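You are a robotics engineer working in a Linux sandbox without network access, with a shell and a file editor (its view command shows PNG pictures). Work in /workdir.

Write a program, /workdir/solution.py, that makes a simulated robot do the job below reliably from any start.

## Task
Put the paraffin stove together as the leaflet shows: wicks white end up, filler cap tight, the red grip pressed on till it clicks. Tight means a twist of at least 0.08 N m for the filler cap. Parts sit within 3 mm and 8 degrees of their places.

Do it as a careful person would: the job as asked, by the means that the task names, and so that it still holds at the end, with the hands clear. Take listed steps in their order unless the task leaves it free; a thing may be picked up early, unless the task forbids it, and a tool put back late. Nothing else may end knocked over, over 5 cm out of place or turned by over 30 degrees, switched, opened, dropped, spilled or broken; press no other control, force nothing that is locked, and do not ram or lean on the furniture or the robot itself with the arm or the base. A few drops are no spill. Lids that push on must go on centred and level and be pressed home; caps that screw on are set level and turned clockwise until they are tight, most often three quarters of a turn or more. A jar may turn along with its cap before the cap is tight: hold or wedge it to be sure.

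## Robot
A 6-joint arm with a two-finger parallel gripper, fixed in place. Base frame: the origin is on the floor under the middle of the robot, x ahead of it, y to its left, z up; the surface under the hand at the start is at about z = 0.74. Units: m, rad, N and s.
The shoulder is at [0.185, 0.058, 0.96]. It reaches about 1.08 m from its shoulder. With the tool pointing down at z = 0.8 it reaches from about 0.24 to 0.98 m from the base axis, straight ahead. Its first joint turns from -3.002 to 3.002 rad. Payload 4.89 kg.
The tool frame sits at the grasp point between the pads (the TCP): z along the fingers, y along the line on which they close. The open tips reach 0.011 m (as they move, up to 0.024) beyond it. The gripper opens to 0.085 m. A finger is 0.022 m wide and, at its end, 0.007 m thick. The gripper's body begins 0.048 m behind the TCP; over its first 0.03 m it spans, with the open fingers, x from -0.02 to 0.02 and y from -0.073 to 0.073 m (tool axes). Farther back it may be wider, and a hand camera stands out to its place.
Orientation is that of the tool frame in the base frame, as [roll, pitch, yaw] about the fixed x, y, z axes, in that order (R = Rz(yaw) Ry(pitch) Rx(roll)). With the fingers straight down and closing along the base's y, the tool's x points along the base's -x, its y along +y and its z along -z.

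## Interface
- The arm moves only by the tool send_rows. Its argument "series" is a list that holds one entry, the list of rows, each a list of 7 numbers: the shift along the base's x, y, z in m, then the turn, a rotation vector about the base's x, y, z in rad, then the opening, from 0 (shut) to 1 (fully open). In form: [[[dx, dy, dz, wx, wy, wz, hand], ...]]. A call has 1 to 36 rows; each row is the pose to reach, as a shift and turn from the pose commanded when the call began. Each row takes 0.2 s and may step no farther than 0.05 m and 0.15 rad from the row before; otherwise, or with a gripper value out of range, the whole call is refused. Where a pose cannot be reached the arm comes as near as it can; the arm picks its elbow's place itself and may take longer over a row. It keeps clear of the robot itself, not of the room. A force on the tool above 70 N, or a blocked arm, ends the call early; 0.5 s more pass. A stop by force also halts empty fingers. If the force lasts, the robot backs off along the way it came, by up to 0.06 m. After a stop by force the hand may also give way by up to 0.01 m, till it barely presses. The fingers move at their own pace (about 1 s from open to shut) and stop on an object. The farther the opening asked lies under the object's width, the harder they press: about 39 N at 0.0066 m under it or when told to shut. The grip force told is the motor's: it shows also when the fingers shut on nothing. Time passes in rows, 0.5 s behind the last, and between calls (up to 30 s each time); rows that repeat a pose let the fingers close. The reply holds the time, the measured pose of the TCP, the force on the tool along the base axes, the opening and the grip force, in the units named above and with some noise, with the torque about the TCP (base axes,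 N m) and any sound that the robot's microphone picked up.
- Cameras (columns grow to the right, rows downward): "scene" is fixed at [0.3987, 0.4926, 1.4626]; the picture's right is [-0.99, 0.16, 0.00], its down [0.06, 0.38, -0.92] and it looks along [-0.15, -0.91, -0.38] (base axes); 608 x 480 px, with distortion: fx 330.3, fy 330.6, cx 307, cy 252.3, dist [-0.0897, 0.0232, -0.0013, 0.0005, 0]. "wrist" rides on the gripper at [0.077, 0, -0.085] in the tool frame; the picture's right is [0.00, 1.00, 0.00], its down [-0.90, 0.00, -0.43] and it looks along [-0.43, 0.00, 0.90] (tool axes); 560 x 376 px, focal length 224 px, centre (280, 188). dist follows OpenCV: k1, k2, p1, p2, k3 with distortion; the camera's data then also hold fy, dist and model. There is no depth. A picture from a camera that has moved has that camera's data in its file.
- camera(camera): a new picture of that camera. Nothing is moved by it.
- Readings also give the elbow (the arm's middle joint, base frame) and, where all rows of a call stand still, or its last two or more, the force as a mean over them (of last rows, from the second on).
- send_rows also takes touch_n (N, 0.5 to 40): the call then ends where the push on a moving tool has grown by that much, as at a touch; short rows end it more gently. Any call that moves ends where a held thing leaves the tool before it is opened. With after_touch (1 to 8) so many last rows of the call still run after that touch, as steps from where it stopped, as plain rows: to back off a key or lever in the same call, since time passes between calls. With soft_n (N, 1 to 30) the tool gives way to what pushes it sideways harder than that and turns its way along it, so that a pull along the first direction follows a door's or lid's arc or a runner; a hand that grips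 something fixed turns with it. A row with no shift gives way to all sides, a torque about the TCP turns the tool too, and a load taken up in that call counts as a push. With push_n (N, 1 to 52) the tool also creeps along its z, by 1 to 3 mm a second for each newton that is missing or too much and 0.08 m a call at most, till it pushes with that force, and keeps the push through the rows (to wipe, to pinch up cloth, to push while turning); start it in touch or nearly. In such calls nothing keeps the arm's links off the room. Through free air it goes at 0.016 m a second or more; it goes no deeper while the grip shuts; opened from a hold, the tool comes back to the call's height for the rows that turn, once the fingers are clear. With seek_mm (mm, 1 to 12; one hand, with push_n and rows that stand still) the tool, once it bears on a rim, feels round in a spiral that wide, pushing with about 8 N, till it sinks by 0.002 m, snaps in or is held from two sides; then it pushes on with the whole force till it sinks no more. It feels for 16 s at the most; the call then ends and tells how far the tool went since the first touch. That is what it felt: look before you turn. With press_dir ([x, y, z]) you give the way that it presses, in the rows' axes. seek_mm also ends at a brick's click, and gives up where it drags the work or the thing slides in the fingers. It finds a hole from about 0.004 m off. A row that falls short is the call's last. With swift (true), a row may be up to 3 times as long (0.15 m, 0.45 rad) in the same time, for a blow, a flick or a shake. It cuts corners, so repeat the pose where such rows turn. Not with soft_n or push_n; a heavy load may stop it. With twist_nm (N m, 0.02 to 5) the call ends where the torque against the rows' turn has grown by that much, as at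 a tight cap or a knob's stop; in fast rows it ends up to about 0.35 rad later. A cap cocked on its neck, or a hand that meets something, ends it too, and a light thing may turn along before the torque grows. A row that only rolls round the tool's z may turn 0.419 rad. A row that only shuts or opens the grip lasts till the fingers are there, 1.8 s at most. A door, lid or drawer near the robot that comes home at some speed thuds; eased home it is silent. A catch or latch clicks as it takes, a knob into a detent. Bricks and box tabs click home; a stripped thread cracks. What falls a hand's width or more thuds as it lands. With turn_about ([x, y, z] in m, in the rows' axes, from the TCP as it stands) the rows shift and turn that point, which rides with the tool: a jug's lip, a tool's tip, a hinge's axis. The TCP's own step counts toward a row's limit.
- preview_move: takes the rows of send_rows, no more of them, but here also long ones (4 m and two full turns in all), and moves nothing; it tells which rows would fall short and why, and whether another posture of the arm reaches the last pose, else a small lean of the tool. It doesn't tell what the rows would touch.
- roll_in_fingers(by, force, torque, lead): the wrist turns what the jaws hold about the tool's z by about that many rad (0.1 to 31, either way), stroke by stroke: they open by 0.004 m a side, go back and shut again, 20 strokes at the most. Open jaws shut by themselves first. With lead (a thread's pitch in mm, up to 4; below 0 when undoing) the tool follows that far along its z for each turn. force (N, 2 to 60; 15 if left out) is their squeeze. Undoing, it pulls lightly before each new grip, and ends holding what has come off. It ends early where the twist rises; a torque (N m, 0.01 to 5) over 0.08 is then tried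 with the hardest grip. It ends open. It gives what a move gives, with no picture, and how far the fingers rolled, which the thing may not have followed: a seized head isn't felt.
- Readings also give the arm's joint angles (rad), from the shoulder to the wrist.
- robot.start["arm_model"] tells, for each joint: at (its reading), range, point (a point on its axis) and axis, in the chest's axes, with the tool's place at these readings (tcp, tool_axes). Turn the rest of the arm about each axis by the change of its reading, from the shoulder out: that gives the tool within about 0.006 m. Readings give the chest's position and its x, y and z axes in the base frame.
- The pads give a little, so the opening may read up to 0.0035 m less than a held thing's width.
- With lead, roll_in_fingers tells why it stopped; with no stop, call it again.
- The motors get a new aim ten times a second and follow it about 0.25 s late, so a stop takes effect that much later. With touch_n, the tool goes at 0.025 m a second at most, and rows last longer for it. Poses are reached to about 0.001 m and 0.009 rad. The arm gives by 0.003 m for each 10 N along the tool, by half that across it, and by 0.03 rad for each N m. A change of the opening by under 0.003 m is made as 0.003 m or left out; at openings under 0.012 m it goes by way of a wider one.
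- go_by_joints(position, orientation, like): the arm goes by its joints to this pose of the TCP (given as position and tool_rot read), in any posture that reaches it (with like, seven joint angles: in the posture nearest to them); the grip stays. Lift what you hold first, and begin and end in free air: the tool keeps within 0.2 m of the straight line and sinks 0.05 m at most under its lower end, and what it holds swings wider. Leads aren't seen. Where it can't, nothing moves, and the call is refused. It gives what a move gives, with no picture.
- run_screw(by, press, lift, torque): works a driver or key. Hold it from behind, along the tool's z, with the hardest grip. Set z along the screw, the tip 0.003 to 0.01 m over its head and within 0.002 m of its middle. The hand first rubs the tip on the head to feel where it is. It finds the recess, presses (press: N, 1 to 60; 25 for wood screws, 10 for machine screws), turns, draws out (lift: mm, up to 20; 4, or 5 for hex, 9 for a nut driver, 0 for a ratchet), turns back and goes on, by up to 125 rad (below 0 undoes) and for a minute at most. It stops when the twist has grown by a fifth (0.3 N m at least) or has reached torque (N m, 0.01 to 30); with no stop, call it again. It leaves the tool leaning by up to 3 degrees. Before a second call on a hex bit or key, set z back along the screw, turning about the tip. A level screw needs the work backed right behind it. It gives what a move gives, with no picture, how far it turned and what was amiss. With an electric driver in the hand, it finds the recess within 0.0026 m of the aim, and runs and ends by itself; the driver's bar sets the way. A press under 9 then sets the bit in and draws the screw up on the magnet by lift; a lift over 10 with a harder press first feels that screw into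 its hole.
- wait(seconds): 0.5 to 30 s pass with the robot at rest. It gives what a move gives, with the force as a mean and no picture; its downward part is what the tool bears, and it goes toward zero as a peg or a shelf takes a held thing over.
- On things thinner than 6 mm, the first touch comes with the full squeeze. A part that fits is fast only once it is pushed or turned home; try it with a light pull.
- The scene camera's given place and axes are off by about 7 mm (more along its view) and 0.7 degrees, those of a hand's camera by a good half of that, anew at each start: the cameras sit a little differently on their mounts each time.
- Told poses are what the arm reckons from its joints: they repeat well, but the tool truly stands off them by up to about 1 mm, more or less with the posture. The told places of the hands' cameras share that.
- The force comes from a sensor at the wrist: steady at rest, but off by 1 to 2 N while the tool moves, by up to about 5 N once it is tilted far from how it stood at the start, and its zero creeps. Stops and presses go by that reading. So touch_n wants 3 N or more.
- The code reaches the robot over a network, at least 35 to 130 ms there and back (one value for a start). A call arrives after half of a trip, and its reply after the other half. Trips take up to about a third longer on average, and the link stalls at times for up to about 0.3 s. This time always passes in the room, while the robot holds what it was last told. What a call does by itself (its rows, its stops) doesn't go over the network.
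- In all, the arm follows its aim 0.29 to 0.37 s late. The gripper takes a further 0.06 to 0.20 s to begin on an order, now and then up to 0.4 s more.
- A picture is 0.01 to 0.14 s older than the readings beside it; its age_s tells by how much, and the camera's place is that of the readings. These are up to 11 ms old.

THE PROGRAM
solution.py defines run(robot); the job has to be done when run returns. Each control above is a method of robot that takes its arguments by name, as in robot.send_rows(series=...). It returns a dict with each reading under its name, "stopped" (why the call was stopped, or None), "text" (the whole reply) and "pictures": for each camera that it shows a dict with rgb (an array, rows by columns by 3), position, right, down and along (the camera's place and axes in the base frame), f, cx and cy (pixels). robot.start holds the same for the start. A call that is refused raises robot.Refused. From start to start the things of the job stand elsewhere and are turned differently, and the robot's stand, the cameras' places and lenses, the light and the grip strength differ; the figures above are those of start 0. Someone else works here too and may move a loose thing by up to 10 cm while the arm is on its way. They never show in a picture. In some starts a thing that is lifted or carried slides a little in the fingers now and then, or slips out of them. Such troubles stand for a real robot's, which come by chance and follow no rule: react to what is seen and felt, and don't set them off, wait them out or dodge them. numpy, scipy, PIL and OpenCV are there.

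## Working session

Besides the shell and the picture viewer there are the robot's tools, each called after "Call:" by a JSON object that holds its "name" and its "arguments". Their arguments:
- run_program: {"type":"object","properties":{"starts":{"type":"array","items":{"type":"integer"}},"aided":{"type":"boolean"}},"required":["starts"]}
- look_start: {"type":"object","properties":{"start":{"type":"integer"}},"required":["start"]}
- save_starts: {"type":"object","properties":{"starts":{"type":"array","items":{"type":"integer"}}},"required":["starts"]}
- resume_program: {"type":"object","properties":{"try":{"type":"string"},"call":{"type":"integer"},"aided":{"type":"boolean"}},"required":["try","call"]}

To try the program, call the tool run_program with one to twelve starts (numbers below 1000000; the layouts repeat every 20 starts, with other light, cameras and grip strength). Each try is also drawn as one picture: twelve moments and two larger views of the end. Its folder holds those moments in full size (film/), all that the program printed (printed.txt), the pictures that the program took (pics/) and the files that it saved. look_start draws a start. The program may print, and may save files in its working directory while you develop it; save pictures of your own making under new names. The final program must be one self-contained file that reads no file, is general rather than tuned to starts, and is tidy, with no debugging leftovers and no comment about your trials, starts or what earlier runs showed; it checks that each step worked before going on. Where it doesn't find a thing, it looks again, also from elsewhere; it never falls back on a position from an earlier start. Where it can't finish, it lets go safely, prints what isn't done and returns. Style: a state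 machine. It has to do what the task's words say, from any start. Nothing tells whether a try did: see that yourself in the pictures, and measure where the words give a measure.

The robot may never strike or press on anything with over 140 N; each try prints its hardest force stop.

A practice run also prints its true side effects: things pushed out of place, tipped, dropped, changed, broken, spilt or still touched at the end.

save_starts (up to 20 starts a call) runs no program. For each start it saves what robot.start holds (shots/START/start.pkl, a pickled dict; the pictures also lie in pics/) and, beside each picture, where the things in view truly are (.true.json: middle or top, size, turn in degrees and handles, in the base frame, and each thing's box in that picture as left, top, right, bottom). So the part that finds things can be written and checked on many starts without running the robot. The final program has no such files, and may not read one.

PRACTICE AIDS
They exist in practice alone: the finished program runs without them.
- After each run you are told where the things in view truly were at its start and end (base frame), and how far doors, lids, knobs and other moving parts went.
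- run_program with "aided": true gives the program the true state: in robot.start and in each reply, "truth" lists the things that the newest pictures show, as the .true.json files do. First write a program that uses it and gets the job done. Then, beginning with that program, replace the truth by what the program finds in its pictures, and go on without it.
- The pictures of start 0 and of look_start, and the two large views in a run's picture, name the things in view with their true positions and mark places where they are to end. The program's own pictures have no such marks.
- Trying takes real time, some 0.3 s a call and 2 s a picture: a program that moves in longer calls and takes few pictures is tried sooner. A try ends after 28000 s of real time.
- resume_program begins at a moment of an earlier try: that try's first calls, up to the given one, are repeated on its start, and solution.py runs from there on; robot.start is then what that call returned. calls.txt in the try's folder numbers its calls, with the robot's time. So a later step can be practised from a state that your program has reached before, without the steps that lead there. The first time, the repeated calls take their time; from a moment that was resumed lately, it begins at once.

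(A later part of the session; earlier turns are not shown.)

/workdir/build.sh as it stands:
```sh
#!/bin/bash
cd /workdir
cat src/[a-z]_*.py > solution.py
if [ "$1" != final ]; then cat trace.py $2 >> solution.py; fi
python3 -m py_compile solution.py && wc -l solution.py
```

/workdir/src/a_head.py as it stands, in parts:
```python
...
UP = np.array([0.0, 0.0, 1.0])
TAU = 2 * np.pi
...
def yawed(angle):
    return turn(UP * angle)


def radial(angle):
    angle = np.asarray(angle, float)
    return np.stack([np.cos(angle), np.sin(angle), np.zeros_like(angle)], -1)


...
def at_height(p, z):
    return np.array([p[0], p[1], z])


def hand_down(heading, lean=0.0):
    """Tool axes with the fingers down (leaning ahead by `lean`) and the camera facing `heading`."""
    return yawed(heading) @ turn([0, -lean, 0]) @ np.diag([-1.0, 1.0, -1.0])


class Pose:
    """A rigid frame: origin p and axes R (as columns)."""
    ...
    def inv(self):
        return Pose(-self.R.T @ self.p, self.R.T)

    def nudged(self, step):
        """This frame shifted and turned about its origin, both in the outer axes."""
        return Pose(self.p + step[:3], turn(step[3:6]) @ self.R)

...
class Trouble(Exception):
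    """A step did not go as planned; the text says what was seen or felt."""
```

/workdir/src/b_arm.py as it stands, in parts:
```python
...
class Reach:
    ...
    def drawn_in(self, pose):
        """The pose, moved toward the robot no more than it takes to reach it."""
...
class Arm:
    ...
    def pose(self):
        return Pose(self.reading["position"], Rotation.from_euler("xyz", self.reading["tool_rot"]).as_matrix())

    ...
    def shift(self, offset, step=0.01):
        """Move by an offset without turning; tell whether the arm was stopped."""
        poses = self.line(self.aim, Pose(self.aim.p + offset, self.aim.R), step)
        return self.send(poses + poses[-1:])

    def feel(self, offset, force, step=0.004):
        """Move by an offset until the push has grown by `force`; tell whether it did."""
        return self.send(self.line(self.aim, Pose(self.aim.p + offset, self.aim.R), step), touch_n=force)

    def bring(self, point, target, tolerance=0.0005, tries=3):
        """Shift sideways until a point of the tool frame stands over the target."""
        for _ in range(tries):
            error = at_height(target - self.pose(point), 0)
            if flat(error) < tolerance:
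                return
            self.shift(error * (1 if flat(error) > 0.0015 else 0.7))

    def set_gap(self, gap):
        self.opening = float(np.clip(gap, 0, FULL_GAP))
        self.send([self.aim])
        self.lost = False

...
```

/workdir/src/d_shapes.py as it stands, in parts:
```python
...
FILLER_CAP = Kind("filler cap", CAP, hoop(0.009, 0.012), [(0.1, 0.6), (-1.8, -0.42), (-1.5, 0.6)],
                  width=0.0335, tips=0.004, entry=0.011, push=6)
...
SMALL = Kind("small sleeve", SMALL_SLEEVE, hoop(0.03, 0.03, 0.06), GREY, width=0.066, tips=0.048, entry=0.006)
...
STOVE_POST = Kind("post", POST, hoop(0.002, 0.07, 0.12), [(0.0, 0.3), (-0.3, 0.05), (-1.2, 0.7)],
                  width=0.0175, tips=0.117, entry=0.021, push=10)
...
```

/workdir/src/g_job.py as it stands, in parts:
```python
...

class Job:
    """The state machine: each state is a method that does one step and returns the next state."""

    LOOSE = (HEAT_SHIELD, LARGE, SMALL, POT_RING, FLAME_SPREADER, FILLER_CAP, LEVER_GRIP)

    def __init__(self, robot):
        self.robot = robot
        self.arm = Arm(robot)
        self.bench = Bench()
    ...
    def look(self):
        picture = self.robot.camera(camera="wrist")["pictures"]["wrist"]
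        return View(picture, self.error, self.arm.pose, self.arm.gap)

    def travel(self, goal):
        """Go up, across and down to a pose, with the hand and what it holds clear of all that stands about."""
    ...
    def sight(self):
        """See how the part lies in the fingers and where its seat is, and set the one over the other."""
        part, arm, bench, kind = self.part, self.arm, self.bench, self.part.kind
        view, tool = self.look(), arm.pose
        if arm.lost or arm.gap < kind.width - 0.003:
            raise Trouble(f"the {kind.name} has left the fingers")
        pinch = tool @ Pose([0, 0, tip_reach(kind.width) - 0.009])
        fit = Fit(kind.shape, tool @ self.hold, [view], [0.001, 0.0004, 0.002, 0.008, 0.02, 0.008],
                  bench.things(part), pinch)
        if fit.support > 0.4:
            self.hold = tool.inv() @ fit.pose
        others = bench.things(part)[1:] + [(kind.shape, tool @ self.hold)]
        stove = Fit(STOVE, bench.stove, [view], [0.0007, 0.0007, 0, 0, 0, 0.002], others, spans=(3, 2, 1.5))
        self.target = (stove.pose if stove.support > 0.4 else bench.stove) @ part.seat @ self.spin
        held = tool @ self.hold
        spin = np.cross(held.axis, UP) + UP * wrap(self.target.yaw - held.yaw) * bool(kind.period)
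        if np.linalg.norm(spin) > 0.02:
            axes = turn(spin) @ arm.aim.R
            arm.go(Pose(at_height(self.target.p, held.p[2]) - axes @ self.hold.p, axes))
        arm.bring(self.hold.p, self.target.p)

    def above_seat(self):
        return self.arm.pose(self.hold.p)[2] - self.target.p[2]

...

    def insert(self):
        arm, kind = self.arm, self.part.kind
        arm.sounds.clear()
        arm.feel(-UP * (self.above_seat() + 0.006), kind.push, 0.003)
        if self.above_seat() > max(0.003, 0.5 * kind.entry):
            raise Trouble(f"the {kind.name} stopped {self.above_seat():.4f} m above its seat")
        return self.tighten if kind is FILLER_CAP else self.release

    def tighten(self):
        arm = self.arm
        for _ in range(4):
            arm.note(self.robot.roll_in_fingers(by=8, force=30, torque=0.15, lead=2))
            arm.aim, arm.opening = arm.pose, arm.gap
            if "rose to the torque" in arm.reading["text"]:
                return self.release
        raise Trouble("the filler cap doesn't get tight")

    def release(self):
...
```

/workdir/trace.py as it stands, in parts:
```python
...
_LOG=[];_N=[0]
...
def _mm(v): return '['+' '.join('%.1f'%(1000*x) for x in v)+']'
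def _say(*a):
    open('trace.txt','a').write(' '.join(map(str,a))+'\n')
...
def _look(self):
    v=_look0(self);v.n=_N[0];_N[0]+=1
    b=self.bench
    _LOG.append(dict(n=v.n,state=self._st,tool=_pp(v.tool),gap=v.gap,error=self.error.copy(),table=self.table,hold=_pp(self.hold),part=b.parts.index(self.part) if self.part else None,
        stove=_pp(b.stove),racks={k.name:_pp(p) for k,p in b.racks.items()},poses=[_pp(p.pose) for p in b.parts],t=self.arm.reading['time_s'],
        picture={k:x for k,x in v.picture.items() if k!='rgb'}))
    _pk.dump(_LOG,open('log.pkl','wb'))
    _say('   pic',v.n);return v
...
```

View /workdir/v/a.png

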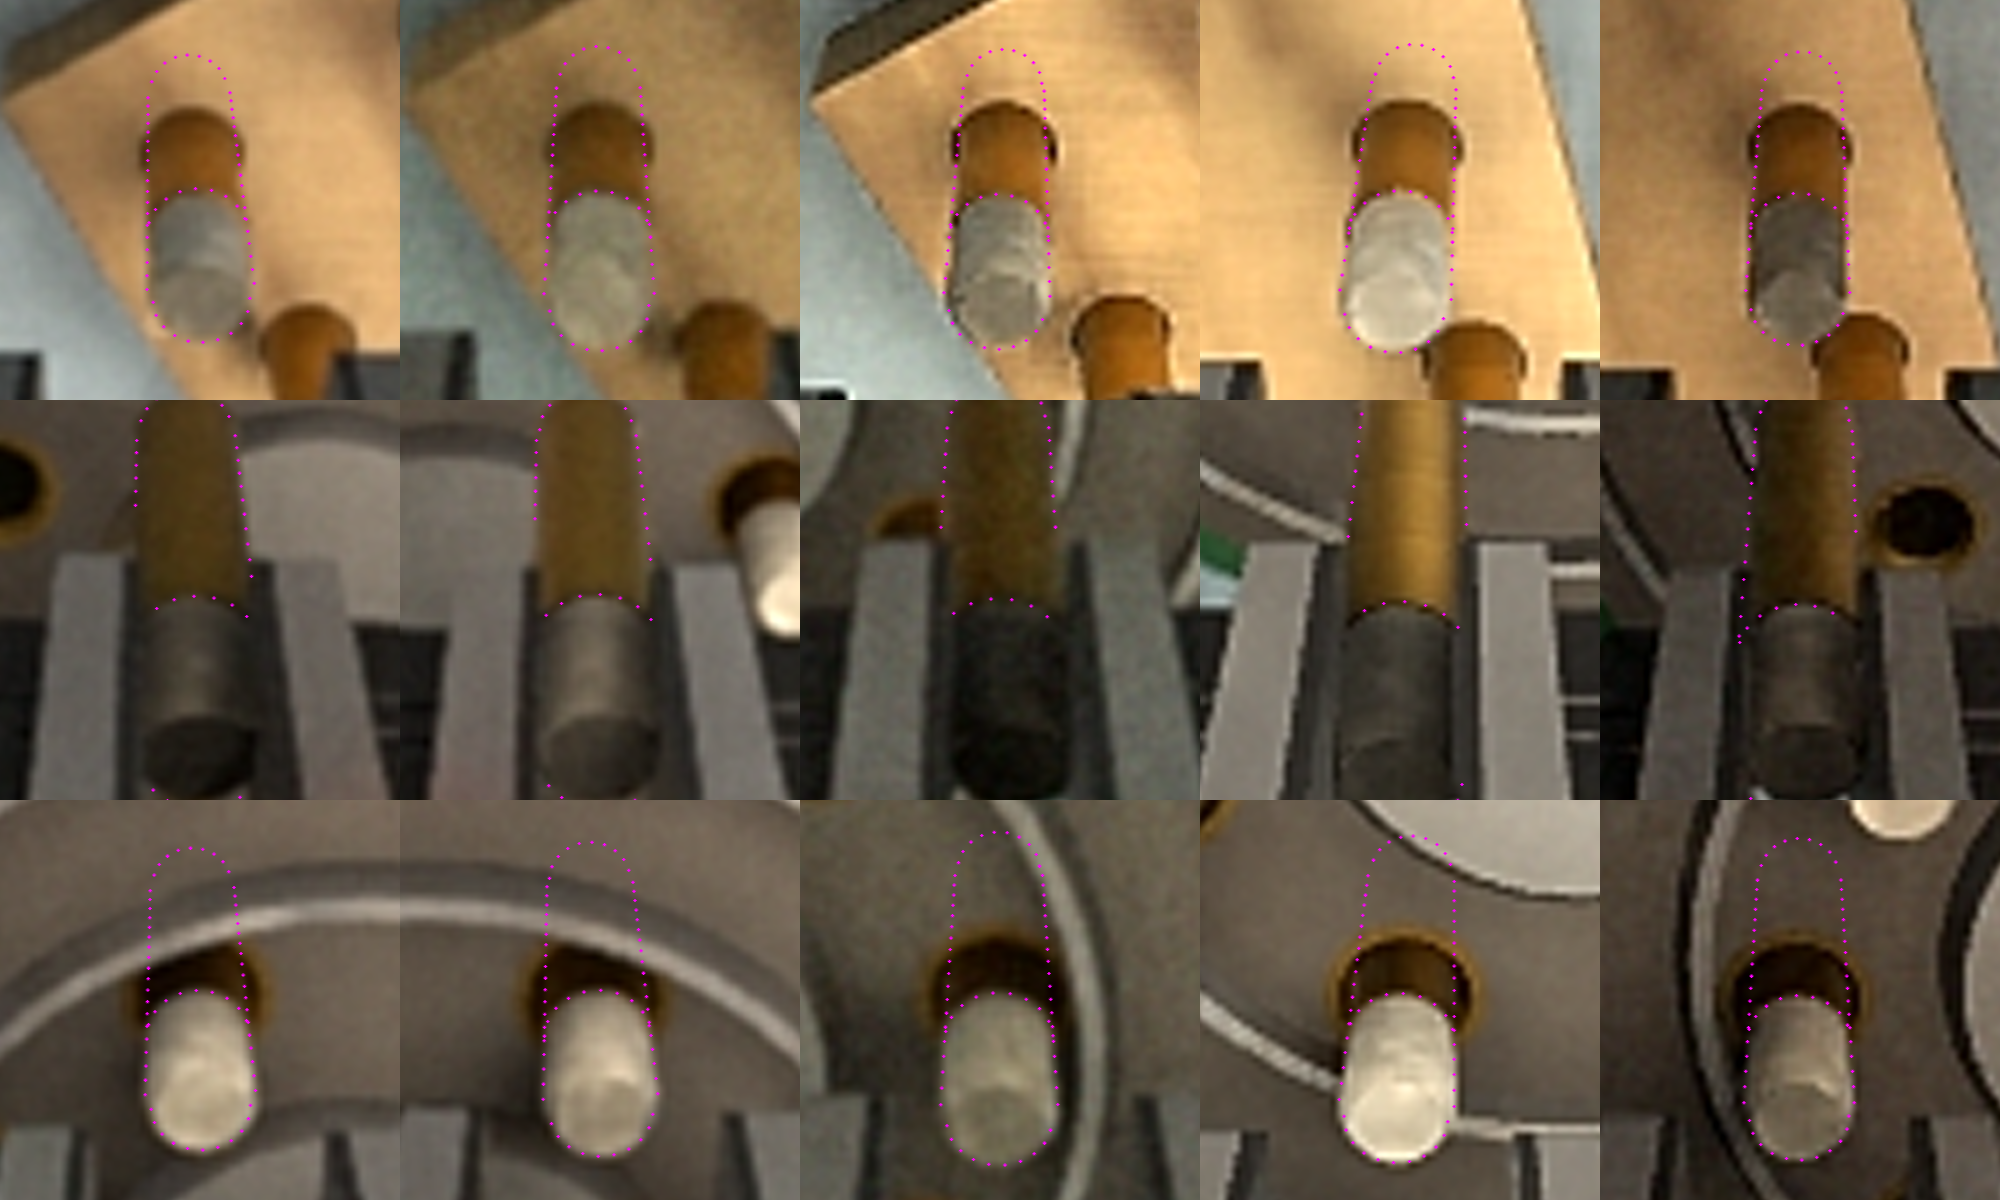

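```bash
cd /workdir && python3 - <<'E'
s=open('src/g_job.py').read()
a=s.index('    def insert(self):');b=s.index('    def tighten(self):')
s=s[:a]+'''    def insert(self):
        arm, kind = self.arm, self.part.kind
        arm.sounds.clear()
        for probe in PROBES:
            arm.feel(-UP * (self.above_seat() + 0.006), kind.push, 0.003)
            self.check_hold()
            if self.above_seat() < max(0.003, 0.5 * kind.entry):
                return self.tighten if kind is FILLER_CAP else self.release
            slid = max(self.above_seat() - kind.entry - 0.001, 0)
            self.hold = self.hold.nudged(np.r_[-slid * UP @ arm.pose.R, 0, 0, 0])
            arm.shift(UP * (kind.entry + 0.003 - self.above_seat()))
            if not probe.any():
                self.sight()
            arm.bring(self.hold.p, self.target.p + probe)
        raise Trouble(f"the {kind.name} doesn't go into its seat")

'''+s[b:]
s=s.replace('''        if arm.lost or arm.gap < kind.width - 0.003:
            raise Trouble(f"the {kind.name} has left the fingers")
''','''        self.check_hold()
''').replace("[0.001, 0.0004, 0.002, 0.008, 0.02, 0.008]","[0.001, 0.0004, 0.0004, 0.008, 0.02, 0.008]")
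s=s.replace('''    def above_seat(self):''','''    def check_hold(self):
        if self.arm.lost or self.arm.gap < max(self.part.kind.width - 0.008, 0.001):
            raise Trouble(f"the {self.part.kind.name} has left the fingers")

    def above_seat(self):''')
s=s.replace('''class Job:''','''PROBES = np.vstack([np.zeros(3), 0.0016 * radial(np.arange(6) * TAU / 6), 0.003 * radial(np.arange(8) * TAU / 8)])


class Job:''')
open('src/g_job.py','w').write(s)
s=open('trace.py').read()
s=s.replace("    _pk.dump(_LOG","    _LOG[-1]['truth']=_T[0]\n    if _T[0] and self.hold: _truth(self)\n    _pk.dump(_LOG")
s+='''
_T=[None]
class _Proxy:
    def __init__(s,r): s._r=r
    def __getattr__(s,k): return getattr(s._r,k)
    def camera(s,**k):
        r=s._r.camera(**k);_T[0]=r.get('truth');return r
def _truth(self):
    T=_T[0];T=T['things'] if isinstance(T,dict) else T
    mid=(self.arm.pose@self.hold)([0,0,self.part.kind.shape.height/2])
    T=[t for t in T if self.part.kind.name.split()[-1] in t['name'] and 'centre' in t]
    if T:
        t=min(T,key=lambda t:np.linalg.norm(t['centre']-mid))
        _say('     TRUE-held',_mm((t['centre']-mid)@self.arm.pose.R),'tilt',t.get('tilt'))
_run0=run
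def run(robot): _run0(_Proxy(robot))
'''
open('trace.py','w').write(s)
open('y1.py','w').write('''
def _rec(self):
    arm,part=self.arm,self.part
    if part is None: return None
    if not self.hold:
        part.setbacks+=1
        if part.setbacks>3: part.seated=True
        arm.set_gap(part.kind.width + part.kind.play);arm.shift(UP*.04)
        return self.choose
    if arm.gap>0.001: return None
    print('LOST',part.kind.name,_mm(arm.pose.p-self.bench.stove.p))
    self._st='lost';self.hold=None;at=arm.pose.p.copy();part.pose=None
    S=self.bench.stove;az=S.yaw+np.pi
    for off,sp in (((-.06,0),0),((-.06,.13),0),((-.06,-.13),0)):
        p=at_height(at+yawed(az)@[off[0],off[1],0],S.p[2]+.27)
        self.travel(arm.reach.drawn_in(Pose(p,hand_down(az+sp))));self.look()
    T=_T[0];T=T['things'] if isinstance(T,dict) else T
    for t in T:
        if part.kind.name.split()[-1] in t['name'] and (t.get('tilt') or 'wick' not in t['name']): print('  ',t['centre'],t.get('tilt'),_mm(S.inv()(t['centre'])))
    part.seated=True
    if part.kind is SMALL: self.bench.parts[11].seated=True
    if part.kind is STOVE_POST: self.bench.parts[-1].seated=True
    return self.choose
_rec.__name__='recover';Job.recover=_rec
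''')
E
./build.sh dev y1.py
```

```text
1258 solution.py
```

Call:
{"name": "run_program", "arguments": {"starts": [27,28,29,30,31,32,33,34,35,36,37,38], "aided": true}}

```text
start 27: the program ran to its end; ended at 619 s after 299 calls; force stops 0; side effects: none; picture: runs/010_start27/film.png
truly, at the start (base frame, m): stove wick middle [0.677, -0.217, 0.77], turned -135.0 degrees; stove wick middle [0.655, -0.238, 0.77], turned -135.0 degrees; stove wick middle [0.634, -0.26, 0.77], turned -135.0 degrees; stove wick middle [0.613, -0.281, 0.77], turned -135.0 degrees; stove wick middle [0.653, -0.193, 0.77], turned -135.0 degrees; stove wick middle [0.631, -0.214, 0.77], turned -135.0 degrees; stove wick middle [0.61, -0.235, 0.77], turned -135.0 degrees; stove wick middle [0.589, -0.257, 0.77], turned -135.0 degrees; small pierced sleeve middle [0.402, -0.685, 0.777], turned -125.0 degrees; large pierced sleeve middle [0.176, -0.778, 0.78], turned -40.0 degrees; heat shield middle [0.464, -0.898, 0.789], turned -155.0 degrees; flame spreader middle [0.24, -0.651, 0.753], turned -141.0 degrees; stove post middle [0.781, -0.158, 0.816], turned -135.0 degrees; stove post middle [0.806, -0.184, 0.816], turned -135.0 degrees; stove post middle [0.832, -0.209, 0.816], turned -135.0 degrees; pot ring middle [0.773, -0.351, 0.75], turned -130.0 degrees
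truly, at the end (base frame, m): stove wick middle [0.513, -0.53, 0.824], turned 150.0 degrees; stove wick middle [0.513, -0.495, 0.824], turned 164.0 degrees; stove wick middle [0.538, -0.471, 0.824], turned -165.0 degrees; stove wick middle [0.572, -0.471, 0.824], turned 165.0 degrees; small pierced sleeve middle [0.554, -0.513, 0.867], turned -111.0 degrees; large pierced sleeve middle [0.554, -0.512, 0.87], turned -13.0 degrees; heat shield middle [0.555, -0.512, 0.879], turned 172.0 degrees; flame spreader middle [0.555, -0.513, 0.911], turned -111.0 degrees; stove post middle [0.455, -0.539, 0.871], turned -105.0 degrees; stove post middle [0.582, -0.413, 0.871], turned 135.0 degrees; stove post middle [0.627, -0.586, 0.871], turned -165.0 degrees; pot ring middle [0.562, -0.52, 0.945], turned -135.0 degrees; lever grip middle [0.46, -0.417, 0.82], turned -97.0 degrees; stove tank middle [0.539, -0.51, 0.788], turned -135.0 degrees

start 28: the program ran to its end; ended at 617 s after 289 calls; force stops 0; side effects: none; picture: runs/010_start28/film.png
truly, at the start (base frame, m): stove wick middle [0.712, -0.252, 0.77], turned -135.0 degrees; stove wick middle [0.691, -0.274, 0.77], turned -135.0 degrees; stove wick middle [0.67, -0.295, 0.77], turned -135.0 degrees; stove wick middle [0.648, -0.316, 0.77], turned -135.0 degrees; stove wick middle [0.688, -0.228, 0.77], turned -135.0 degrees; stove wick middle [0.667, -0.25, 0.77], turned -135.0 degrees; stove wick middle [0.646, -0.271, 0.77], turned -135.0 degrees; stove wick middle [0.624, -0.292, 0.77], turned -135.0 degrees; small pierced sleeve middle [0.199, -0.773, 0.777], turned 167.0 degrees; large pierced sleeve middle [0.312, -0.966, 0.78], turned 20.0 degrees; heat shield middle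 [0.498, -0.803, 0.789], turned -134.0 degrees; flame spreader middle [0.301, -0.666, 0.753], turned -117.0 degrees; stove post middle [0.816, -0.194, 0.816], turned -135.0 degrees; stove post middle [0.841, -0.219, 0.816], turned -135.0 degrees; stove post middle [0.867, -0.245, 0.816], turned -135.0 degrees; pot ring middle [0.834, -0.403, 0.75], turned -140.0 degrees
truly, at the end (base frame, m): stove wick middle [0.548, -0.565, 0.824], turned 149.0 degrees; stove wick middle [0.548, -0.531, 0.824], turned 164.0 degrees; stove wick middle [0.573, -0.506, 0.824], turned -165.0 degrees; stove wick middle [0.608, -0.507, 0.824], turned 165.0 degrees; small pierced sleeve middle [0.59, -0.548, 0.867], turned -163.0 degrees; large pierced sleeve middle [0.59, -0.548, 0.87], turned 33.0 degrees; heat shield middle [0.59, -0.547, 0.879], turned -102.0 degrees; flame spreader middle [0.59, -0.548, 0.911], turned -87.0 degrees; stove post middle [0.491, -0.574, 0.871], turned -105.0 degrees; stove post middle [0.617, -0.449, 0.871], turned 135.0 degrees; stove post middle [0.662, -0.621, 0.871], turned -150.0 degrees; pot ring middle [0.597, -0.555, 0.945], turned -135.0 degrees; filler cap middle [0.554, -0.68, 0.805], turned -151.0 degrees; lever grip middle [0.495, -0.452, 0.82], turned -101.0 degrees; stove tank middle [0.575, -0.545, 0.788], turned -135.0 degrees; stove leaflet middle [0.835, -0.773, 0.873], turned -138.0 degrees

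start 29: the program ran to its end; ended at 516 s after 236 calls; force stops 0; side effects: ps leg2 is still touched; picture: runs/010_start29/film.png
truly, at the start (base frame, m): stove wick middle [0.641, -0.182, 0.77], turned -135.0 degrees; stove wick middle [0.62, -0.203, 0.77], turned -135.0 degrees; stove wick middle [0.599, -0.224, 0.77], turned -135.0 degrees; stove wick middle [0.578, -0.245, 0.77], turned -135.0 degrees; stove wick middle [0.617, -0.158, 0.77], turned -135.0 degrees; stove wick middle [0.596, -0.179, 0.77], turned -135.0 degrees; stove wick middle [0.575, -0.2, 0.77], turned -135.0 degrees; stove wick middle [0.554, -0.221, 0.77], turned -135.0 degrees; small pierced sleeve middle [0.331, -0.614, 0.777], turned 18.0 degrees; large pierced sleeve middle [0.252, -0.832, 0.78], turned -128.0 degrees; heat shield middle [0.429, -0.727, 0.789], turned -131.0 degrees; flame spreader middle [0.24, -0.532, 0.753], turned 14.0 degrees; stove post middle [0.745, -0.123, 0.816], turned -135.0 degrees; stove post middle [0.771, -0.149, 0.816], turned -135.0 degrees; stove post middle [0.796, -0.174, 0.816], turned -135.0 degrees; pot ring middle [0.736, -0.344, 0.75], turned -127.0 degrees
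truly, at the end (base frame, m): stove wick middle [0.536, -0.519, 0.824], turned -163.0 degrees; stove wick middle [0.502, -0.519, 0.824], turned -180.0 degrees; stove wick middle [0.561, -0.46, 0.824], turned 134.0 degrees; stove wick middle [0.561, -0.495, 0.824], turned 150.0 degrees; small pierced sleeve middle [0.52, -0.478, 0.867], turned 34.0 degrees; large pierced sleeve middle [0.519, -0.478, 0.87], turned -98.0 degrees; heat shield middle [0.519, -0.477, 0.879], turned -100.0 degrees; flame spreader middle [0.52, -0.477, 0.911], turned 44.0 degrees; stove post middle [0.591, -0.549, 0.893], turned -168.0 degrees; pot ring middle [0.736, -0.344, 0.75], turned -127.0 degrees; filler cap middle [0.483, -0.609, 0.805], turned 83.0 degrees; stove tank middle [0.504, -0.474, 0.788], turned -135.0 degrees; stove leaflet middle [0.665, -0.791, 0.873], turned -132.0 degrees
aim: the post met something on its way down

start 30: the program ran to its end; ended at 610 s after 320 calls; force stops 0; side effects: ps leg2 is still touched; picture: runs/010_start30/film.png
truly, at the start (base frame, m): stove wick middle [0.712, -0.111, 0.77], turned -135.0 degrees; stove wick middle [0.691, -0.132, 0.77], turned -135.0 degrees; stove wick middle [0.67, -0.154, 0.77], turned -135.0 degrees; stove wick middle [0.648, -0.175, 0.77], turned -135.0 degrees; stove wick middle [0.688, -0.087, 0.77], turned -135.0 degrees; stove wick middle [0.667, -0.108, 0.77], turned -135.0 degrees; stove wick middle [0.646, -0.13, 0.77], turned -135.0 degrees; stove wick middle [0.624, -0.151, 0.77], turned -135.0 degrees; small pierced sleeve middle [0.695, -0.554, 0.777], turned 116.0 degrees; large pierced sleeve middle [0.23, -0.667, 0.78], turned 35.0 degrees; heat shield middle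 [0.482, -0.666, 0.789], turned -135.0 degrees; flame spreader middle [0.293, -0.462, 0.753], turned -168.0 degrees; stove post middle [0.816, -0.052, 0.816], turned -135.0 degrees; stove post middle [0.841, -0.078, 0.816], turned -135.0 degrees; stove post middle [0.867, -0.103, 0.816], turned -135.0 degrees; pot ring middle [0.859, -0.315, 0.75], turned -50.0 degrees
truly, at the end (base frame, m): stove wick middle [0.607, -0.448, 0.824], turned -164.0 degrees; stove wick middle [0.573, -0.447, 0.824], turned -179.0 degrees; stove wick middle [0.632, -0.389, 0.824], turned 134.0 degrees; stove wick middle [0.632, -0.423, 0.824], turned 165.0 degrees; small pierced sleeve middle [0.591, -0.406, 0.867], turned 131.0 degrees; large pierced sleeve middle [0.591, -0.405, 0.87], turned 81.0 degrees; heat shield middle [0.591, -0.405, 0.879], turned -104.0 degrees; flame spreader middle [0.592, -0.406, 0.911], turned -138.0 degrees; stove post middle [0.816, -0.052, 0.816], turned -135.0 degrees; stove post middle [0.841, -0.078, 0.816], turned -135.0 degrees; stove post middle [0.663, -0.476, 0.895], turned -167.0 degrees; pot ring middle [0.859, -0.315, 0.75], turned -50.0 degrees; filler cap middle [0.554, -0.538, 0.805], turned 105.0 degrees; lever grip middle [0.496, -0.31, 0.82], turned -149.0 degrees; stove tank middle [0.575, -0.403, 0.788], turned -135.0 degrees; stove leaflet middle [0.772, -0.717, 0.873], turned -131.0 degrees
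insert: the post doesn't go into its seat

start 31: the program ran to its end; ended at 617 s after 296 calls; force stops 0; side effects: none; picture: runs/010_start31/film.png
truly, at the start (base frame, m): stove wick middle [0.783, -0.111, 0.77], turned -135.0 degrees; stove wick middle [0.762, -0.132, 0.77], turned -135.0 degrees; stove wick middle [0.74, -0.153, 0.77], turned -135.0 degrees; stove wick middle [0.719, -0.175, 0.77], turned -135.0 degrees; stove wick middle [0.759, -0.087, 0.77], turned -135.0 degrees; stove wick middle [0.738, -0.108, 0.77], turned -135.0 degrees; stove wick middle [0.716, -0.129, 0.77], turned -135.0 degrees; stove wick middle [0.695, -0.151, 0.77], turned -135.0 degrees; small pierced sleeve middle [0.527, -0.561, 0.777], turned -131.0 degrees; large pierced sleeve middle [0.255, -0.712, 0.78], turned 135.0 degrees; heat shield middle [0.597, -0.74, 0.789], turned -133.0 degrees; flame spreader middle [0.422, -0.507, 0.753], turned 127.0 degrees; stove post middle [0.887, -0.052, 0.816], turned -135.0 degrees; stove post middle [0.912, -0.078, 0.816], turned -135.0 degrees; stove post middle [0.938, -0.103, 0.816], turned -135.0 degrees; pot ring middle [0.899, -0.285, 0.75], turned -123.0 degrees
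truly, at the end (base frame, m): stove wick middle [0.62, -0.424, 0.824], turned 167.0 degrees; stove wick middle [0.619, -0.389, 0.824], turned 165.0 degrees; stove wick middle [0.644, -0.365, 0.824], turned -180.0 degrees; stove wick middle [0.679, -0.365, 0.824], turned 165.0 degrees; small pierced sleeve middle [0.661, -0.407, 0.867], turned -116.0 degrees; large pierced sleeve middle [0.661, -0.406, 0.87], turned -179.0 degrees; heat shield middle [0.661, -0.406, 0.879], turned -85.0 degrees; flame spreader middle [0.661, -0.407, 0.911], turned 157.0 degrees; stove post middle [0.562, -0.433, 0.871], turned -120.0 degrees; stove post middle [0.688, -0.307, 0.871], turned 135.0 degrees; stove post middle [0.734, -0.479, 0.871], turned -165.0 degrees; pot ring middle [0.668, -0.413, 0.945], turned -135.0 degrees; filler cap middle [0.625, -0.539, 0.805], turned 24.0 degrees; lever grip middle [0.566, -0.311, 0.82], turned -109.0 degrees; stove tank middle [0.646, -0.403, 0.788], turned -135.0 degrees; stove leaflet middle [0.958, -0.588, 0.873], turned -133.0 degrees

start 32: the program ran to its end; ended at 639 s after 292 calls; force stops 0; side effects: none; picture: runs/010_start32/film.png
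truly, at the start (base frame, m): stove wick middle [0.818, -0.147, 0.77], turned -135.0 degrees; stove wick middle [0.797, -0.168, 0.77], turned -135.0 degrees; stove wick middle [0.776, -0.189, 0.77], turned -135.0 degrees; stove wick middle [0.754, -0.21, 0.77], turned -135.0 degrees; stove wick middle [0.794, -0.122, 0.77], turned -135.0 degrees; stove wick middle [0.773, -0.144, 0.77], turned -135.0 degrees; stove wick middle [0.752, -0.165, 0.77], turned -135.0 degrees; stove wick middle [0.73, -0.186, 0.77], turned -135.0 degrees; small pierced sleeve middle [0.448, -0.463, 0.777], turned 125.0 degrees; large pierced sleeve middle [0.37, -0.78, 0.78], turned -56.0 degrees; heat shield middle [0.599, -0.691, 0.789], turned -126.0 degrees; flame spreader middle [0.408, -0.587, 0.753], turned -153.0 degrees; stove post middle [0.922, -0.088, 0.816], turned -135.0 degrees; stove post middle [0.947, -0.113, 0.816], turned -135.0 degrees; stove post middle [0.973, -0.139, 0.816], turned -135.0 degrees; pot ring middle [0.95, -0.333, 0.75], turned -146.0 degrees
truly, at the end (base frame, m): stove wick middle [0.655, -0.459, 0.824], turned 150.0 degrees; stove wick middle [0.655, -0.425, 0.824], turned 165.0 degrees; stove wick middle [0.68, -0.4, 0.824], turned -165.0 degrees; stove wick middle [0.715, -0.401, 0.824], turned 164.0 degrees; small pierced sleeve middle [0.697, -0.443, 0.867], turned 139.0 degrees; large pierced sleeve middle [0.697, -0.442, 0.87], turned -26.0 degrees; heat shield middle [0.697, -0.442, 0.879], turned -110.0 degrees; flame spreader middle [0.698, -0.443, 0.911], turned -123.0 degrees; stove post middle [0.597, -0.468, 0.871], turned -120.0 degrees; stove post middle [0.724, -0.343, 0.871], turned 135.0 degrees; stove post middle [0.769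, -0.515, 0.871], turned -150.0 degrees; pot ring middle [0.704, -0.449, 0.945], turned -135.0 degrees; filler cap middle [0.66, -0.574, 0.805], turned 162.0 degrees; lever grip middle [0.602, -0.346, 0.82], turned -144.0 degrees; stove tank middle [0.681, -0.439, 0.788], turned -135.0 degrees; stove leaflet middle [0.984, -0.662, 0.873], turned -142.0 degrees

start 33: the program ran to its end; ended at 126 s after 79 calls; force stops 0; side effects: ps cap is still touched; picture: runs/010_start33/film.png
truly, at the start (base frame, m): stove wick middle [0.712, -0.252, 0.77], turned -135.0 degrees; stove wick middle [0.691, -0.274, 0.77], turned -135.0 degrees; stove wick middle [0.67, -0.295, 0.77], turned -135.0 degrees; stove wick middle [0.648, -0.316, 0.77], turned -135.0 degrees; stove wick middle [0.688, -0.228, 0.77], turned -135.0 degrees; stove wick middle [0.667, -0.25, 0.77], turned -135.0 degrees; stove wick middle [0.646, -0.271, 0.77], turned -135.0 degrees; stove wick middle [0.624, -0.292, 0.77], turned -135.0 degrees; small pierced sleeve middle [0.42, -0.645, 0.777], turned -142.0 degrees; large pierced sleeve middle [0.217, -0.846, 0.78], turned 24.0 degrees; heat shield middle [0.487, -0.81, 0.789], turned -132.0 degrees; flame spreader middle [0.273, -0.66, 0.753], turned -121.0 degrees; stove post middle [0.816, -0.194, 0.816], turned -135.0 degrees; stove post middle [0.841, -0.219, 0.816], turned -135.0 degrees; stove post middle [0.867, -0.245, 0.816], turned -135.0 degrees; pot ring middle [0.814, -0.416, 0.75], turned -145.0 degrees
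truly, at the end (base frame, m): stove wick middle [0.712, -0.252, 0.77], turned -135.0 degrees; stove wick middle [0.691, -0.274, 0.77], turned -135.0 degrees; stove wick middle [0.688, -0.228, 0.77], turned -135.0 degrees; small pierced sleeve middle [0.42, -0.645, 0.777], turned -142.0 degrees; large pierced sleeve middle [0.217, -0.846, 0.78], turned 24.0 degrees; heat shield middle [0.487, -0.81, 0.789], turned -132.0 degrees; flame spreader middle [0.273, -0.66, 0.753], turned -121.0 degrees; stove post middle [0.816, -0.194, 0.816], turned -135.0 degrees; stove post middle [0.841, -0.219, 0.816], turned -135.0 degrees; stove post middle [0.867, -0.245, 0.816], turned -135.0 degrees; pot ring middle [0.814, -0.416, 0.75], turned -145.0 degrees; filler cap middle [0.553, -0.685, 0.82], turned 114.0 degrees; lever grip middle [0.505, -0.382, 0.752], turned 90.0 degrees; stove tank middle [0.574, -0.545, 0.788], turned -135.0 degrees; stove leaflet middle [0.891, -0.734, 0.873], turned -129.0 degrees
insert: the filler cap doesn't go into its seat

start 34: the program ran to its end; ended at 625 s after 293 calls; force stops 0; side effects: none; picture: runs/010_start34/film.png
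truly, at the start (base frame, m): stove wick middle [0.641, -0.252, 0.77], turned -135.0 degrees; stove wick middle [0.62, -0.274, 0.77], turned -135.0 degrees; stove wick middle [0.599, -0.295, 0.77], turned -135.0 degrees; stove wick middle [0.578, -0.316, 0.77], turned -135.0 degrees; stove wick middle [0.617, -0.228, 0.77], turned -135.0 degrees; stove wick middle [0.596, -0.25, 0.77], turned -135.0 degrees; stove wick middle [0.575, -0.271, 0.77], turned -135.0 degrees; stove wick middle [0.554, -0.292, 0.77], turned -135.0 degrees; small pierced sleeve middle [0.319, -0.612, 0.777], turned -141.0 degrees; large pierced sleeve middle [0.253, -0.947, 0.78], turned 58.0 degrees; heat shield middle [0.409, -0.817, 0.789], turned -136.0 degrees; flame spreader middle [0.207, -0.679, 0.753], turned -123.0 degrees; stove post middle [0.745, -0.194, 0.816], turned -135.0 degrees; stove post middle [0.771, -0.219, 0.816], turned -135.0 degrees; stove post middle [0.796, -0.245, 0.816], turned -135.0 degrees; pot ring middle [0.796, -0.452, 0.75], turned 133.0 degrees
truly, at the end (base frame, m): stove wick middle [0.538, -0.589, 0.824], turned -150.0 degrees; stove wick middle [0.6, -0.39, 0.746], turned 132.0 degrees; stove wick middle [0.48, -0.565, 0.824], turned 150.0 degrees; stove wick middle [0.479, -0.53, 0.824], turned 165.0 degrees; stove wick middle [0.504, -0.506, 0.824], turned -164.0 degrees; stove wick middle [0.538, -0.506, 0.824], turned 165.0 degrees; small pierced sleeve middle [0.521, -0.547, 0.867], turned -125.0 degrees; large pierced sleeve middle [0.521, -0.547, 0.87], turned 119.0 degrees; heat shield middle [0.52, -0.547, 0.879], turned -124.0 degrees; flame spreader middle [0.521, -0.548, 0.911], turned -93.0 degrees; stove post middle [0.422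, -0.574, 0.871], turned -105.0 degrees; stove post middle [0.547, -0.448, 0.871], turned 135.0 degrees; stove post middle [0.593, -0.62, 0.871], turned -165.0 degrees; pot ring middle [0.511, -0.55, 0.945], turned 105.0 degrees; filler cap middle [0.485, -0.68, 0.805], turned -108.0 degrees; lever grip middle [0.426, -0.452, 0.82], turned -136.0 degrees
carry: stopped in row 11: the held thing left the tool; the commanded pose is now the measured one
LOST wick [22.3 65.4 205.8]
   [0.6, -0.39, 0.746] 90 [55.1 -167.4 6.1]

start 35: the program ran to its end; ended at 616 s after 290 calls; force stops 0; side effects: none; picture: runs/010_start35/film.png
truly, at the start (base frame, m): stove wick middle [0.712, -0.111, 0.77], turned -135.0 degrees; stove wick middle [0.691, -0.132, 0.77], turned -135.0 degrees; stove wick middle [0.67, -0.153, 0.77], turned -135.0 degrees; stove wick middle [0.648, -0.175, 0.77], turned -135.0 degrees; stove wick middle [0.688, -0.087, 0.77], turned -135.0 degrees; stove wick middle [0.667, -0.108, 0.77], turned -135.0 degrees; stove wick middle [0.646, -0.129, 0.77], turned -135.0 degrees; stove wick middle [0.624, -0.151, 0.77], turned -135.0 degrees; small pierced sleeve middle [0.439, -0.548, 0.777], turned 117.0 degrees; large pierced sleeve middle [0.295, -0.763, 0.78], turned -87.0 degrees; heat shield middle [0.535, -0.72, 0.789], turned -139.0 degrees; flame spreader middle [0.245, -0.593, 0.753], turned 116.0 degrees; stove post middle [0.816, -0.052, 0.816], turned -135.0 degrees; stove post middle [0.841, -0.078, 0.816], turned -135.0 degrees; stove post middle [0.867, -0.103, 0.816], turned -135.0 degrees; pot ring middle [0.787, -0.25, 0.75], turned -130.0 degrees
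truly, at the end (base frame, m): stove wick middle [0.549, -0.424, 0.824], turned 150.0 degrees; stove wick middle [0.607, -0.365, 0.824], turned 165.0 degrees; small pierced sleeve middle [0.59, -0.407, 0.867], turned 147.0 degrees; large pierced sleeve middle [0.591, -0.407, 0.87], turned -42.0 degrees; heat shield middle [0.591, -0.407, 0.879], turned -123.0 degrees; flame spreader middle [0.59, -0.408, 0.911], turned 146.0 degrees; stove post middle [0.491, -0.433, 0.871], turned -120.0 degrees; stove post middle [0.617, -0.307, 0.871], turned 135.0 degrees; stove post middle [0.663, -0.479, 0.871], turned -165.0 degrees; pot ring middle [0.598, -0.414, 0.945], turned -135.0 degrees; filler cap middle [0.555, -0.539, 0.805], turned -161.0 degrees; lever grip middle [0.495, -0.311, 0.82], turned 21.0 degrees; stove tank middle [0.575, -0.404, 0.788], turned -135.0 degrees; stove leaflet middle [0.834, -0.565, 0.873], turned -132.0 degrees

start 36: the program ran to its end; ended at 673 s after 337 calls; force stops 0; side effects: none; picture: runs/010_start36/film.png
truly, at the start (base frame, m): stove wick middle [0.747, -0.146, 0.77], turned -135.0 degrees; stove wick middle [0.726, -0.168, 0.77], turned -135.0 degrees; stove wick middle [0.705, -0.189, 0.77], turned -135.0 degrees; stove wick middle [0.684, -0.21, 0.77], turned -135.0 degrees; stove wick middle [0.723, -0.122, 0.77], turned -135.0 degrees; stove wick middle [0.702, -0.144, 0.77], turned -135.0 degrees; stove wick middle [0.681, -0.165, 0.77], turned -135.0 degrees; stove wick middle [0.66, -0.186, 0.77], turned -135.0 degrees; small pierced sleeve middle [0.454, -0.546, 0.777], turned -133.0 degrees; large pierced sleeve middle [0.316, -0.775, 0.78], turned -136.0 degrees; heat shield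 middle [0.527, -0.74, 0.789], turned -47.0 degrees; flame spreader middle [0.383, -0.632, 0.753], turned -142.0 degrees; stove post middle [0.851, -0.088, 0.816], turned -135.0 degrees; stove post middle [0.877, -0.113, 0.816], turned -135.0 degrees; stove post middle [0.902, -0.139, 0.816], turned -135.0 degrees; pot ring middle [0.875, -0.326, 0.75], turned 148.0 degrees
truly, at the end (base frame, m): stove wick middle [0.584, -0.459, 0.824], turned 149.0 degrees; stove wick middle [0.585, -0.424, 0.824], turned 165.0 degrees; stove wick middle [0.609, -0.4, 0.824], turned -165.0 degrees; stove wick middle [0.643, -0.4, 0.824], turned 165.0 degrees; small pierced sleeve middle [0.626, -0.441, 0.867], turned -119.0 degrees; large pierced sleeve middle [0.626, -0.441, 0.87], turned -104.0 degrees; heat shield middle [0.626, -0.441, 0.879], turned -16.0 degrees; flame spreader middle [0.626, -0.442, 0.911], turned -126.0 degrees; stove post middle [0.526, -0.468, 0.871], turned -120.0 degrees; stove post middle [0.653, -0.342, 0.871], turned 135.0 degrees; stove post middle [0.698, -0.514, 0.871], turned -165.0 degrees; pot ring middle [0.617, -0.444, 0.945], turned 105.0 degrees; lever grip middle [0.531, -0.346, 0.82], turned -167.0 degrees; stove tank middle [0.61, -0.438, 0.788], turned -135.0 degrees; stove leaflet middle [0.902, -0.657, 0.873], turned -129.0 degrees
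approach: the red grip is not where it was

start 37: the program ran to its end; ended at 624 s after 292 calls; force stops 0; side effects: none; picture: runs/010_start37/film.png
truly, at the start (base frame, m): stove wick middle [0.606, -0.217, 0.77], turned -135.0 degrees; stove wick middle [0.585, -0.238, 0.77], turned -135.0 degrees; stove wick middle [0.564, -0.26, 0.77], turned -135.0 degrees; stove wick middle [0.542, -0.281, 0.77], turned -135.0 degrees; stove wick middle [0.582, -0.193, 0.77], turned -135.0 degrees; stove wick middle [0.561, -0.214, 0.77], turned -135.0 degrees; stove wick middle [0.54, -0.235, 0.77], turned -135.0 degrees; stove wick middle [0.518, -0.257, 0.77], turned -135.0 degrees; small pierced sleeve middle [0.27, -0.587, 0.777], turned -147.0 degrees; large pierced sleeve middle [0.241, -0.929, 0.78], turned -11.0 degrees; heat shield middle [0.386, -0.777, 0.789], turned -123.0 degrees; flame spreader middle [0.146, -0.671, 0.753], turned -144.0 degrees; stove post middle [0.71, -0.158, 0.816], turned -135.0 degrees; stove post middle [0.735, -0.184, 0.816], turned -135.0 degrees; stove post middle [0.761, -0.209, 0.816], turned -135.0 degrees; pot ring middle [0.739, -0.39, 0.75], turned 132.0 degrees
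truly, at the end (base frame, m): stove wick middle [0.501, -0.555, 0.824], turned -165.0 degrees; stove wick middle [0.443, -0.53, 0.824], turned 148.0 degrees; stove wick middle [0.502, -0.471, 0.824], turned 164.0 degrees; small pierced sleeve middle [0.485, -0.513, 0.867], turned -118.0 degrees; large pierced sleeve middle [0.484, -0.513, 0.87], turned -28.0 degrees; heat shield middle [0.485, -0.513, 0.879], turned -139.0 degrees; flame spreader middle [0.485, -0.513, 0.911], turned -99.0 degrees; stove post middle [0.385, -0.539, 0.871], turned -105.0 degrees; stove post middle [0.511, -0.413, 0.871], turned 135.0 degrees; stove post middle [0.557, -0.586, 0.871], turned -165.0 degrees; pot ring middle [0.474, -0.515, 0.945], turned 105.0 degrees; filler cap middle [0.448, -0.645, 0.805], turned -114.0 degrees; lever grip middle [0.389, -0.417, 0.82], turned -165.0 degrees; stove tank middle [0.469, -0.51, 0.788], turned -135.0 degrees; stove leaflet middle [0.742, -0.761, 0.873], turned -130.0 degrees
approach: the heat shield is not where it was

start 38: the program ran to its end; ended at 626 s after 296 calls; force stops 0; side effects: none; picture: runs/010_start38/film.png
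truly, at the start (base frame, m): stove wick middle [0.747, -0.217, 0.77], turned -135.0 degrees; stove wick middle [0.726, -0.238, 0.77], turned -135.0 degrees; stove wick middle [0.705, -0.26, 0.77], turned -135.0 degrees; stove wick middle [0.684, -0.281, 0.77], turned -135.0 degrees; stove wick middle [0.723, -0.193, 0.77], turned -135.0 degrees; stove wick middle [0.702, -0.214, 0.77], turned -135.0 degrees; stove wick middle [0.681, -0.235, 0.77], turned -135.0 degrees; stove wick middle [0.66, -0.257, 0.77], turned -135.0 degrees; small pierced sleeve middle [0.498, -0.665, 0.777], turned -32.0 degrees; large pierced sleeve middle [0.218, -0.775, 0.78], turned -165.0 degrees; heat shield middle [0.469, -0.872, 0.789], turned 123.0 degrees; flame spreader middle [0.364, -0.699, 0.753], turned 96.0 degrees; stove post middle [0.851, -0.158, 0.816], turned -135.0 degrees; stove post middle [0.877, -0.184, 0.816], turned -135.0 degrees; stove post middle [0.902, -0.209, 0.816], turned -135.0 degrees; pot ring middle [0.91, -0.424, 0.75], turned 143.0 degrees
truly, at the end (base frame, m): stove wick middle [0.585, -0.529, 0.824], turned 150.0 degrees; stove wick middle [0.585, -0.495, 0.824], turned 165.0 degrees; stove wick middle [0.609, -0.471, 0.824], turned -165.0 degrees; stove wick middle [0.643, -0.471, 0.824], turned 165.0 degrees; stove wick middle [0.668, -0.495, 0.824], turned 135.0 degrees; small pierced sleeve middle [0.626, -0.512, 0.867], turned -17.0 degrees; large pierced sleeve middle [0.627, -0.512, 0.87], turned -120.0 degrees; heat shield middle [0.627, -0.512, 0.879], turned -161.0 degrees; flame spreader middle [0.626, -0.512, 0.911], turned 111.0 degrees; stove post middle [0.527, -0.539, 0.871], turned -105.0 degrees; stove post middle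 [0.653, -0.413, 0.871], turned 135.0 degrees; stove post middle [0.699, -0.585, 0.871], turned -150.0 degrees; pot ring middle [0.616, -0.515, 0.945], turned 104.0 degrees; filler cap middle [0.59, -0.644, 0.805], turned -20.0 degrees; lever grip middle [0.531, -0.416, 0.82], turned -8.0 degrees; stove tank middle [0.611, -0.509, 0.788], turned -135.0 degrees
```

```bash
cd /workdir && for s in 27 28 29 30 31 32 33 34 35 36 37 38; do awk -v s=$s '/^(aim|insert)/{n=$2" "$3} /TRUE-held/{gsub(/[\[\]]/,""); if ($2*$2+$3*$3+$4*$4>9 || $6>2) print s,n,$0}' runs/010_start$s/trace.txt | uniq | head -8; done; echo; for s in 27 28 29 30 31 32 33 34 35 36 37 38; do awk -v s=$s '/^[a-z]/{if(c>1)print s,n,c; c=0; n=$0; ins=($1=="insert")} ins&&/TOUCH/{c++}' runs/010_start$s/trace.txt; done; for s in 29 33; do echo == $s; grep -A32 -m1 -E "^carry (post|filler)" <(if [ $s = 29 ]; then grep -A400 "take post" runs/010_start$s/trace.txt; else cat runs/010_start$s/trace.txt; fi) | cut -c1-130; done
```

```text
27 pot ring#17      TRUE-held -11.2 0.2 -0.8 tilt 0
28 pot ring#17      TRUE-held -11.3 -0.1 0.7 tilt 0
29 large sleeve#12      TRUE-held -0.7 0.5 3.8 tilt 1
29 post#14       TRUE-held -0.2 2.0 15.7 tilt 0
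30 post#14       TRUE-held 3.6 -1.5 -0.4 tilt 2
31 pot ring#17      TRUE-held -13.0 0.2 -0.3 tilt 0
32 pot ring#17      TRUE-held -11.5 0.2 0.6 tilt 1
34 heat shield#13      TRUE-held -0.1 -0.9 4.3 tilt 1
34 pot ring#17      TRUE-held 5.5 -8.2 0.3 tilt 0
35 pot ring#17      TRUE-held -10.7 0.6 -0.8 tilt 0
36 wick#8       TRUE-held 3.1 0.0 -1.3 tilt 0
36 pot ring#17      TRUE-held 6.6 -9.0 -0.3 tilt 0
37 pot ring#17      TRUE-held 4.6 -9.0 0.2 tilt 0
38 wick#6       TRUE-held 2.6 0.7 -1.9 tilt 0
38 pot ring#17      TRUE-held 6.1 -8.4 0.1 tilt 0

30 insert filler cap#0 6
34 insert filler cap#0 2
36 insert filler cap#0 6
36 insert red grip#1 6
== 29
carry post#14
      t499.2 [794.6 -175.6 920.8] F [0.2, 0.0, -0.7] gap 17.6 
      t504.4 [591.6 -551.3 1090.4] F [0.1, 0.1, -0.5] gap 17.6 
aim post#14
     TRUE-held [-0.2 2.0 15.7] tilt 0
   pic 52
     fit POST sup 0.50 124 [-1.7 -0.1 -0.2 -7.3 -25.5 -0.1] 
     fit STOVE sup 0.47 264 [-0.3 -0.2 0.0 0.0 0.0 -0.2] 
      t505.7 [589.7 -549.6 1090.4] F [0.1, 0.0, -0.4] gap 17.6 
      t506.9 [591.5 -551.0 1090.0] F [0.2, 0.1, -0.2] gap 17.6 
      t508.0 [591.4 -551.0 1090.1] F [-0.1, 0.2, -0.3] gap 17.6 
      t509.1 [591.2 -549.5 1090.2] F [0.2, -0.3, -0.3] gap 17.6 
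      t516.1 [591.9 -549.8 974.6] F [0.2, 0.0, 0.1] gap 17.6 TOUCH
  !! Trouble('the post met something on its way down')
== 33
carry filler cap#0
      t52.4 [344.6 -571.1 782.2] F [0.1, -0.3, -0.5] gap 33.6 
      t56.4 [550.4 -682.9 853.6] F [0.0, 0.0, -0.1] gap 33.6 
aim filler cap#0
   pic 7
     fit CAP sup 0.21 24 [-0.4 -0.0 -0.0 -0.0 -1.8 -0.0] 
     fit STOVE sup 0.92 259 [-0.3 2.1 0.0 0.0 0.0 0.2] 
      t57.8 [549.8 -680.0 854.1] F [-0.1, 0.0, -0.5] gap 33.6 
      t58.9 [549.8 -680.1 854.1] F [-0.1, 0.1, -0.5] gap 33.6 
   above seat 30.2 off [0.2 0.4] tilt 0.000
insert filler cap#0
      t61.5 [549.1 -680.6 834.0] F [0.1, -0.1, 0.6] gap 33.6 TOUCH
      t62.7 [549.1 -680.6 838.0] F [0.1, -0.2, -0.7] gap 33.6 
   pic 8
     fit CAP sup 0.17 24 [-0.4 -0.3 -0.1 1.1 -1.6 -0.0] 
     fit STOVE sup 0.60 213 [-0.4 1.9 0.0 0.0 0.0 -0.1] 
      t64.4 [549.1 -680.6 834.2] F [0.0, 0.0, 0.2] gap 33.6 TOUCH
      t65.6 [549.1 -680.6 837.7] F [-0.1, -0.2, -0.3] gap 33.6 
      t66.8 [551.3 -681.1 837.5] F [-0.3, 0.2, -0.3] gap 33.6 
      t68.3 [551.1 -680.9 834.0] F [0.0, -0.7, 0.0] gap 33.6 TOUCH
      t69.5 [551.1 -680.7 837.9] F [0.3, -0.5, -0.6] gap 33.6 
      t70.6 [550.7 -679.3 837.6] F [0.1, -0.4, -0.5] gap 33.6 
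      t72.1 [550.5 -679.1 833.9] F [-0.2, -0.7, 0.3] gap 33.6 TOUCH
      t73.2 [550.6 -679.2 837.8] F [-0.3, -0.1, -0.7] gap 33.6 
      t74.4 [548.4 -679.5 837.6] F [-0.1, -0.1, -0.7] gap 33.6 
      t75.9 [548.7 -679.5 833.8] F [0.2, -0.1, 0.5] gap 33.6 TOUCH
      t77.1 [548.6 -679.2 837.8] F [0.1, 0.1, -0.6] gap 33.6 
      t78.2 [548.8 -680.4 837.7] F [-0.1, 0.1, -0.4] gap 33.6 
      t79.4 [547.7 -680.6 837.5] F [-0.1, 0.0, -0.7] gap 33.6 
      t80.9 [547.6 -680.7 833.8] F [-0.2, 0.6, 1.0] gap 33.6 TOUCH
      t82.1 [547.9 -680.8 837.7] F [-0.2, 0.3, -0.5] gap 33.6 
      t83.2 [548.0 -682.8 837.8] F [-0.2, 0.2, -0.5] gap 33.6 
      t84.4 [549.1 -681.5 837.7] F [-0.2, 0.2, -0.4] gap 33.6 
```

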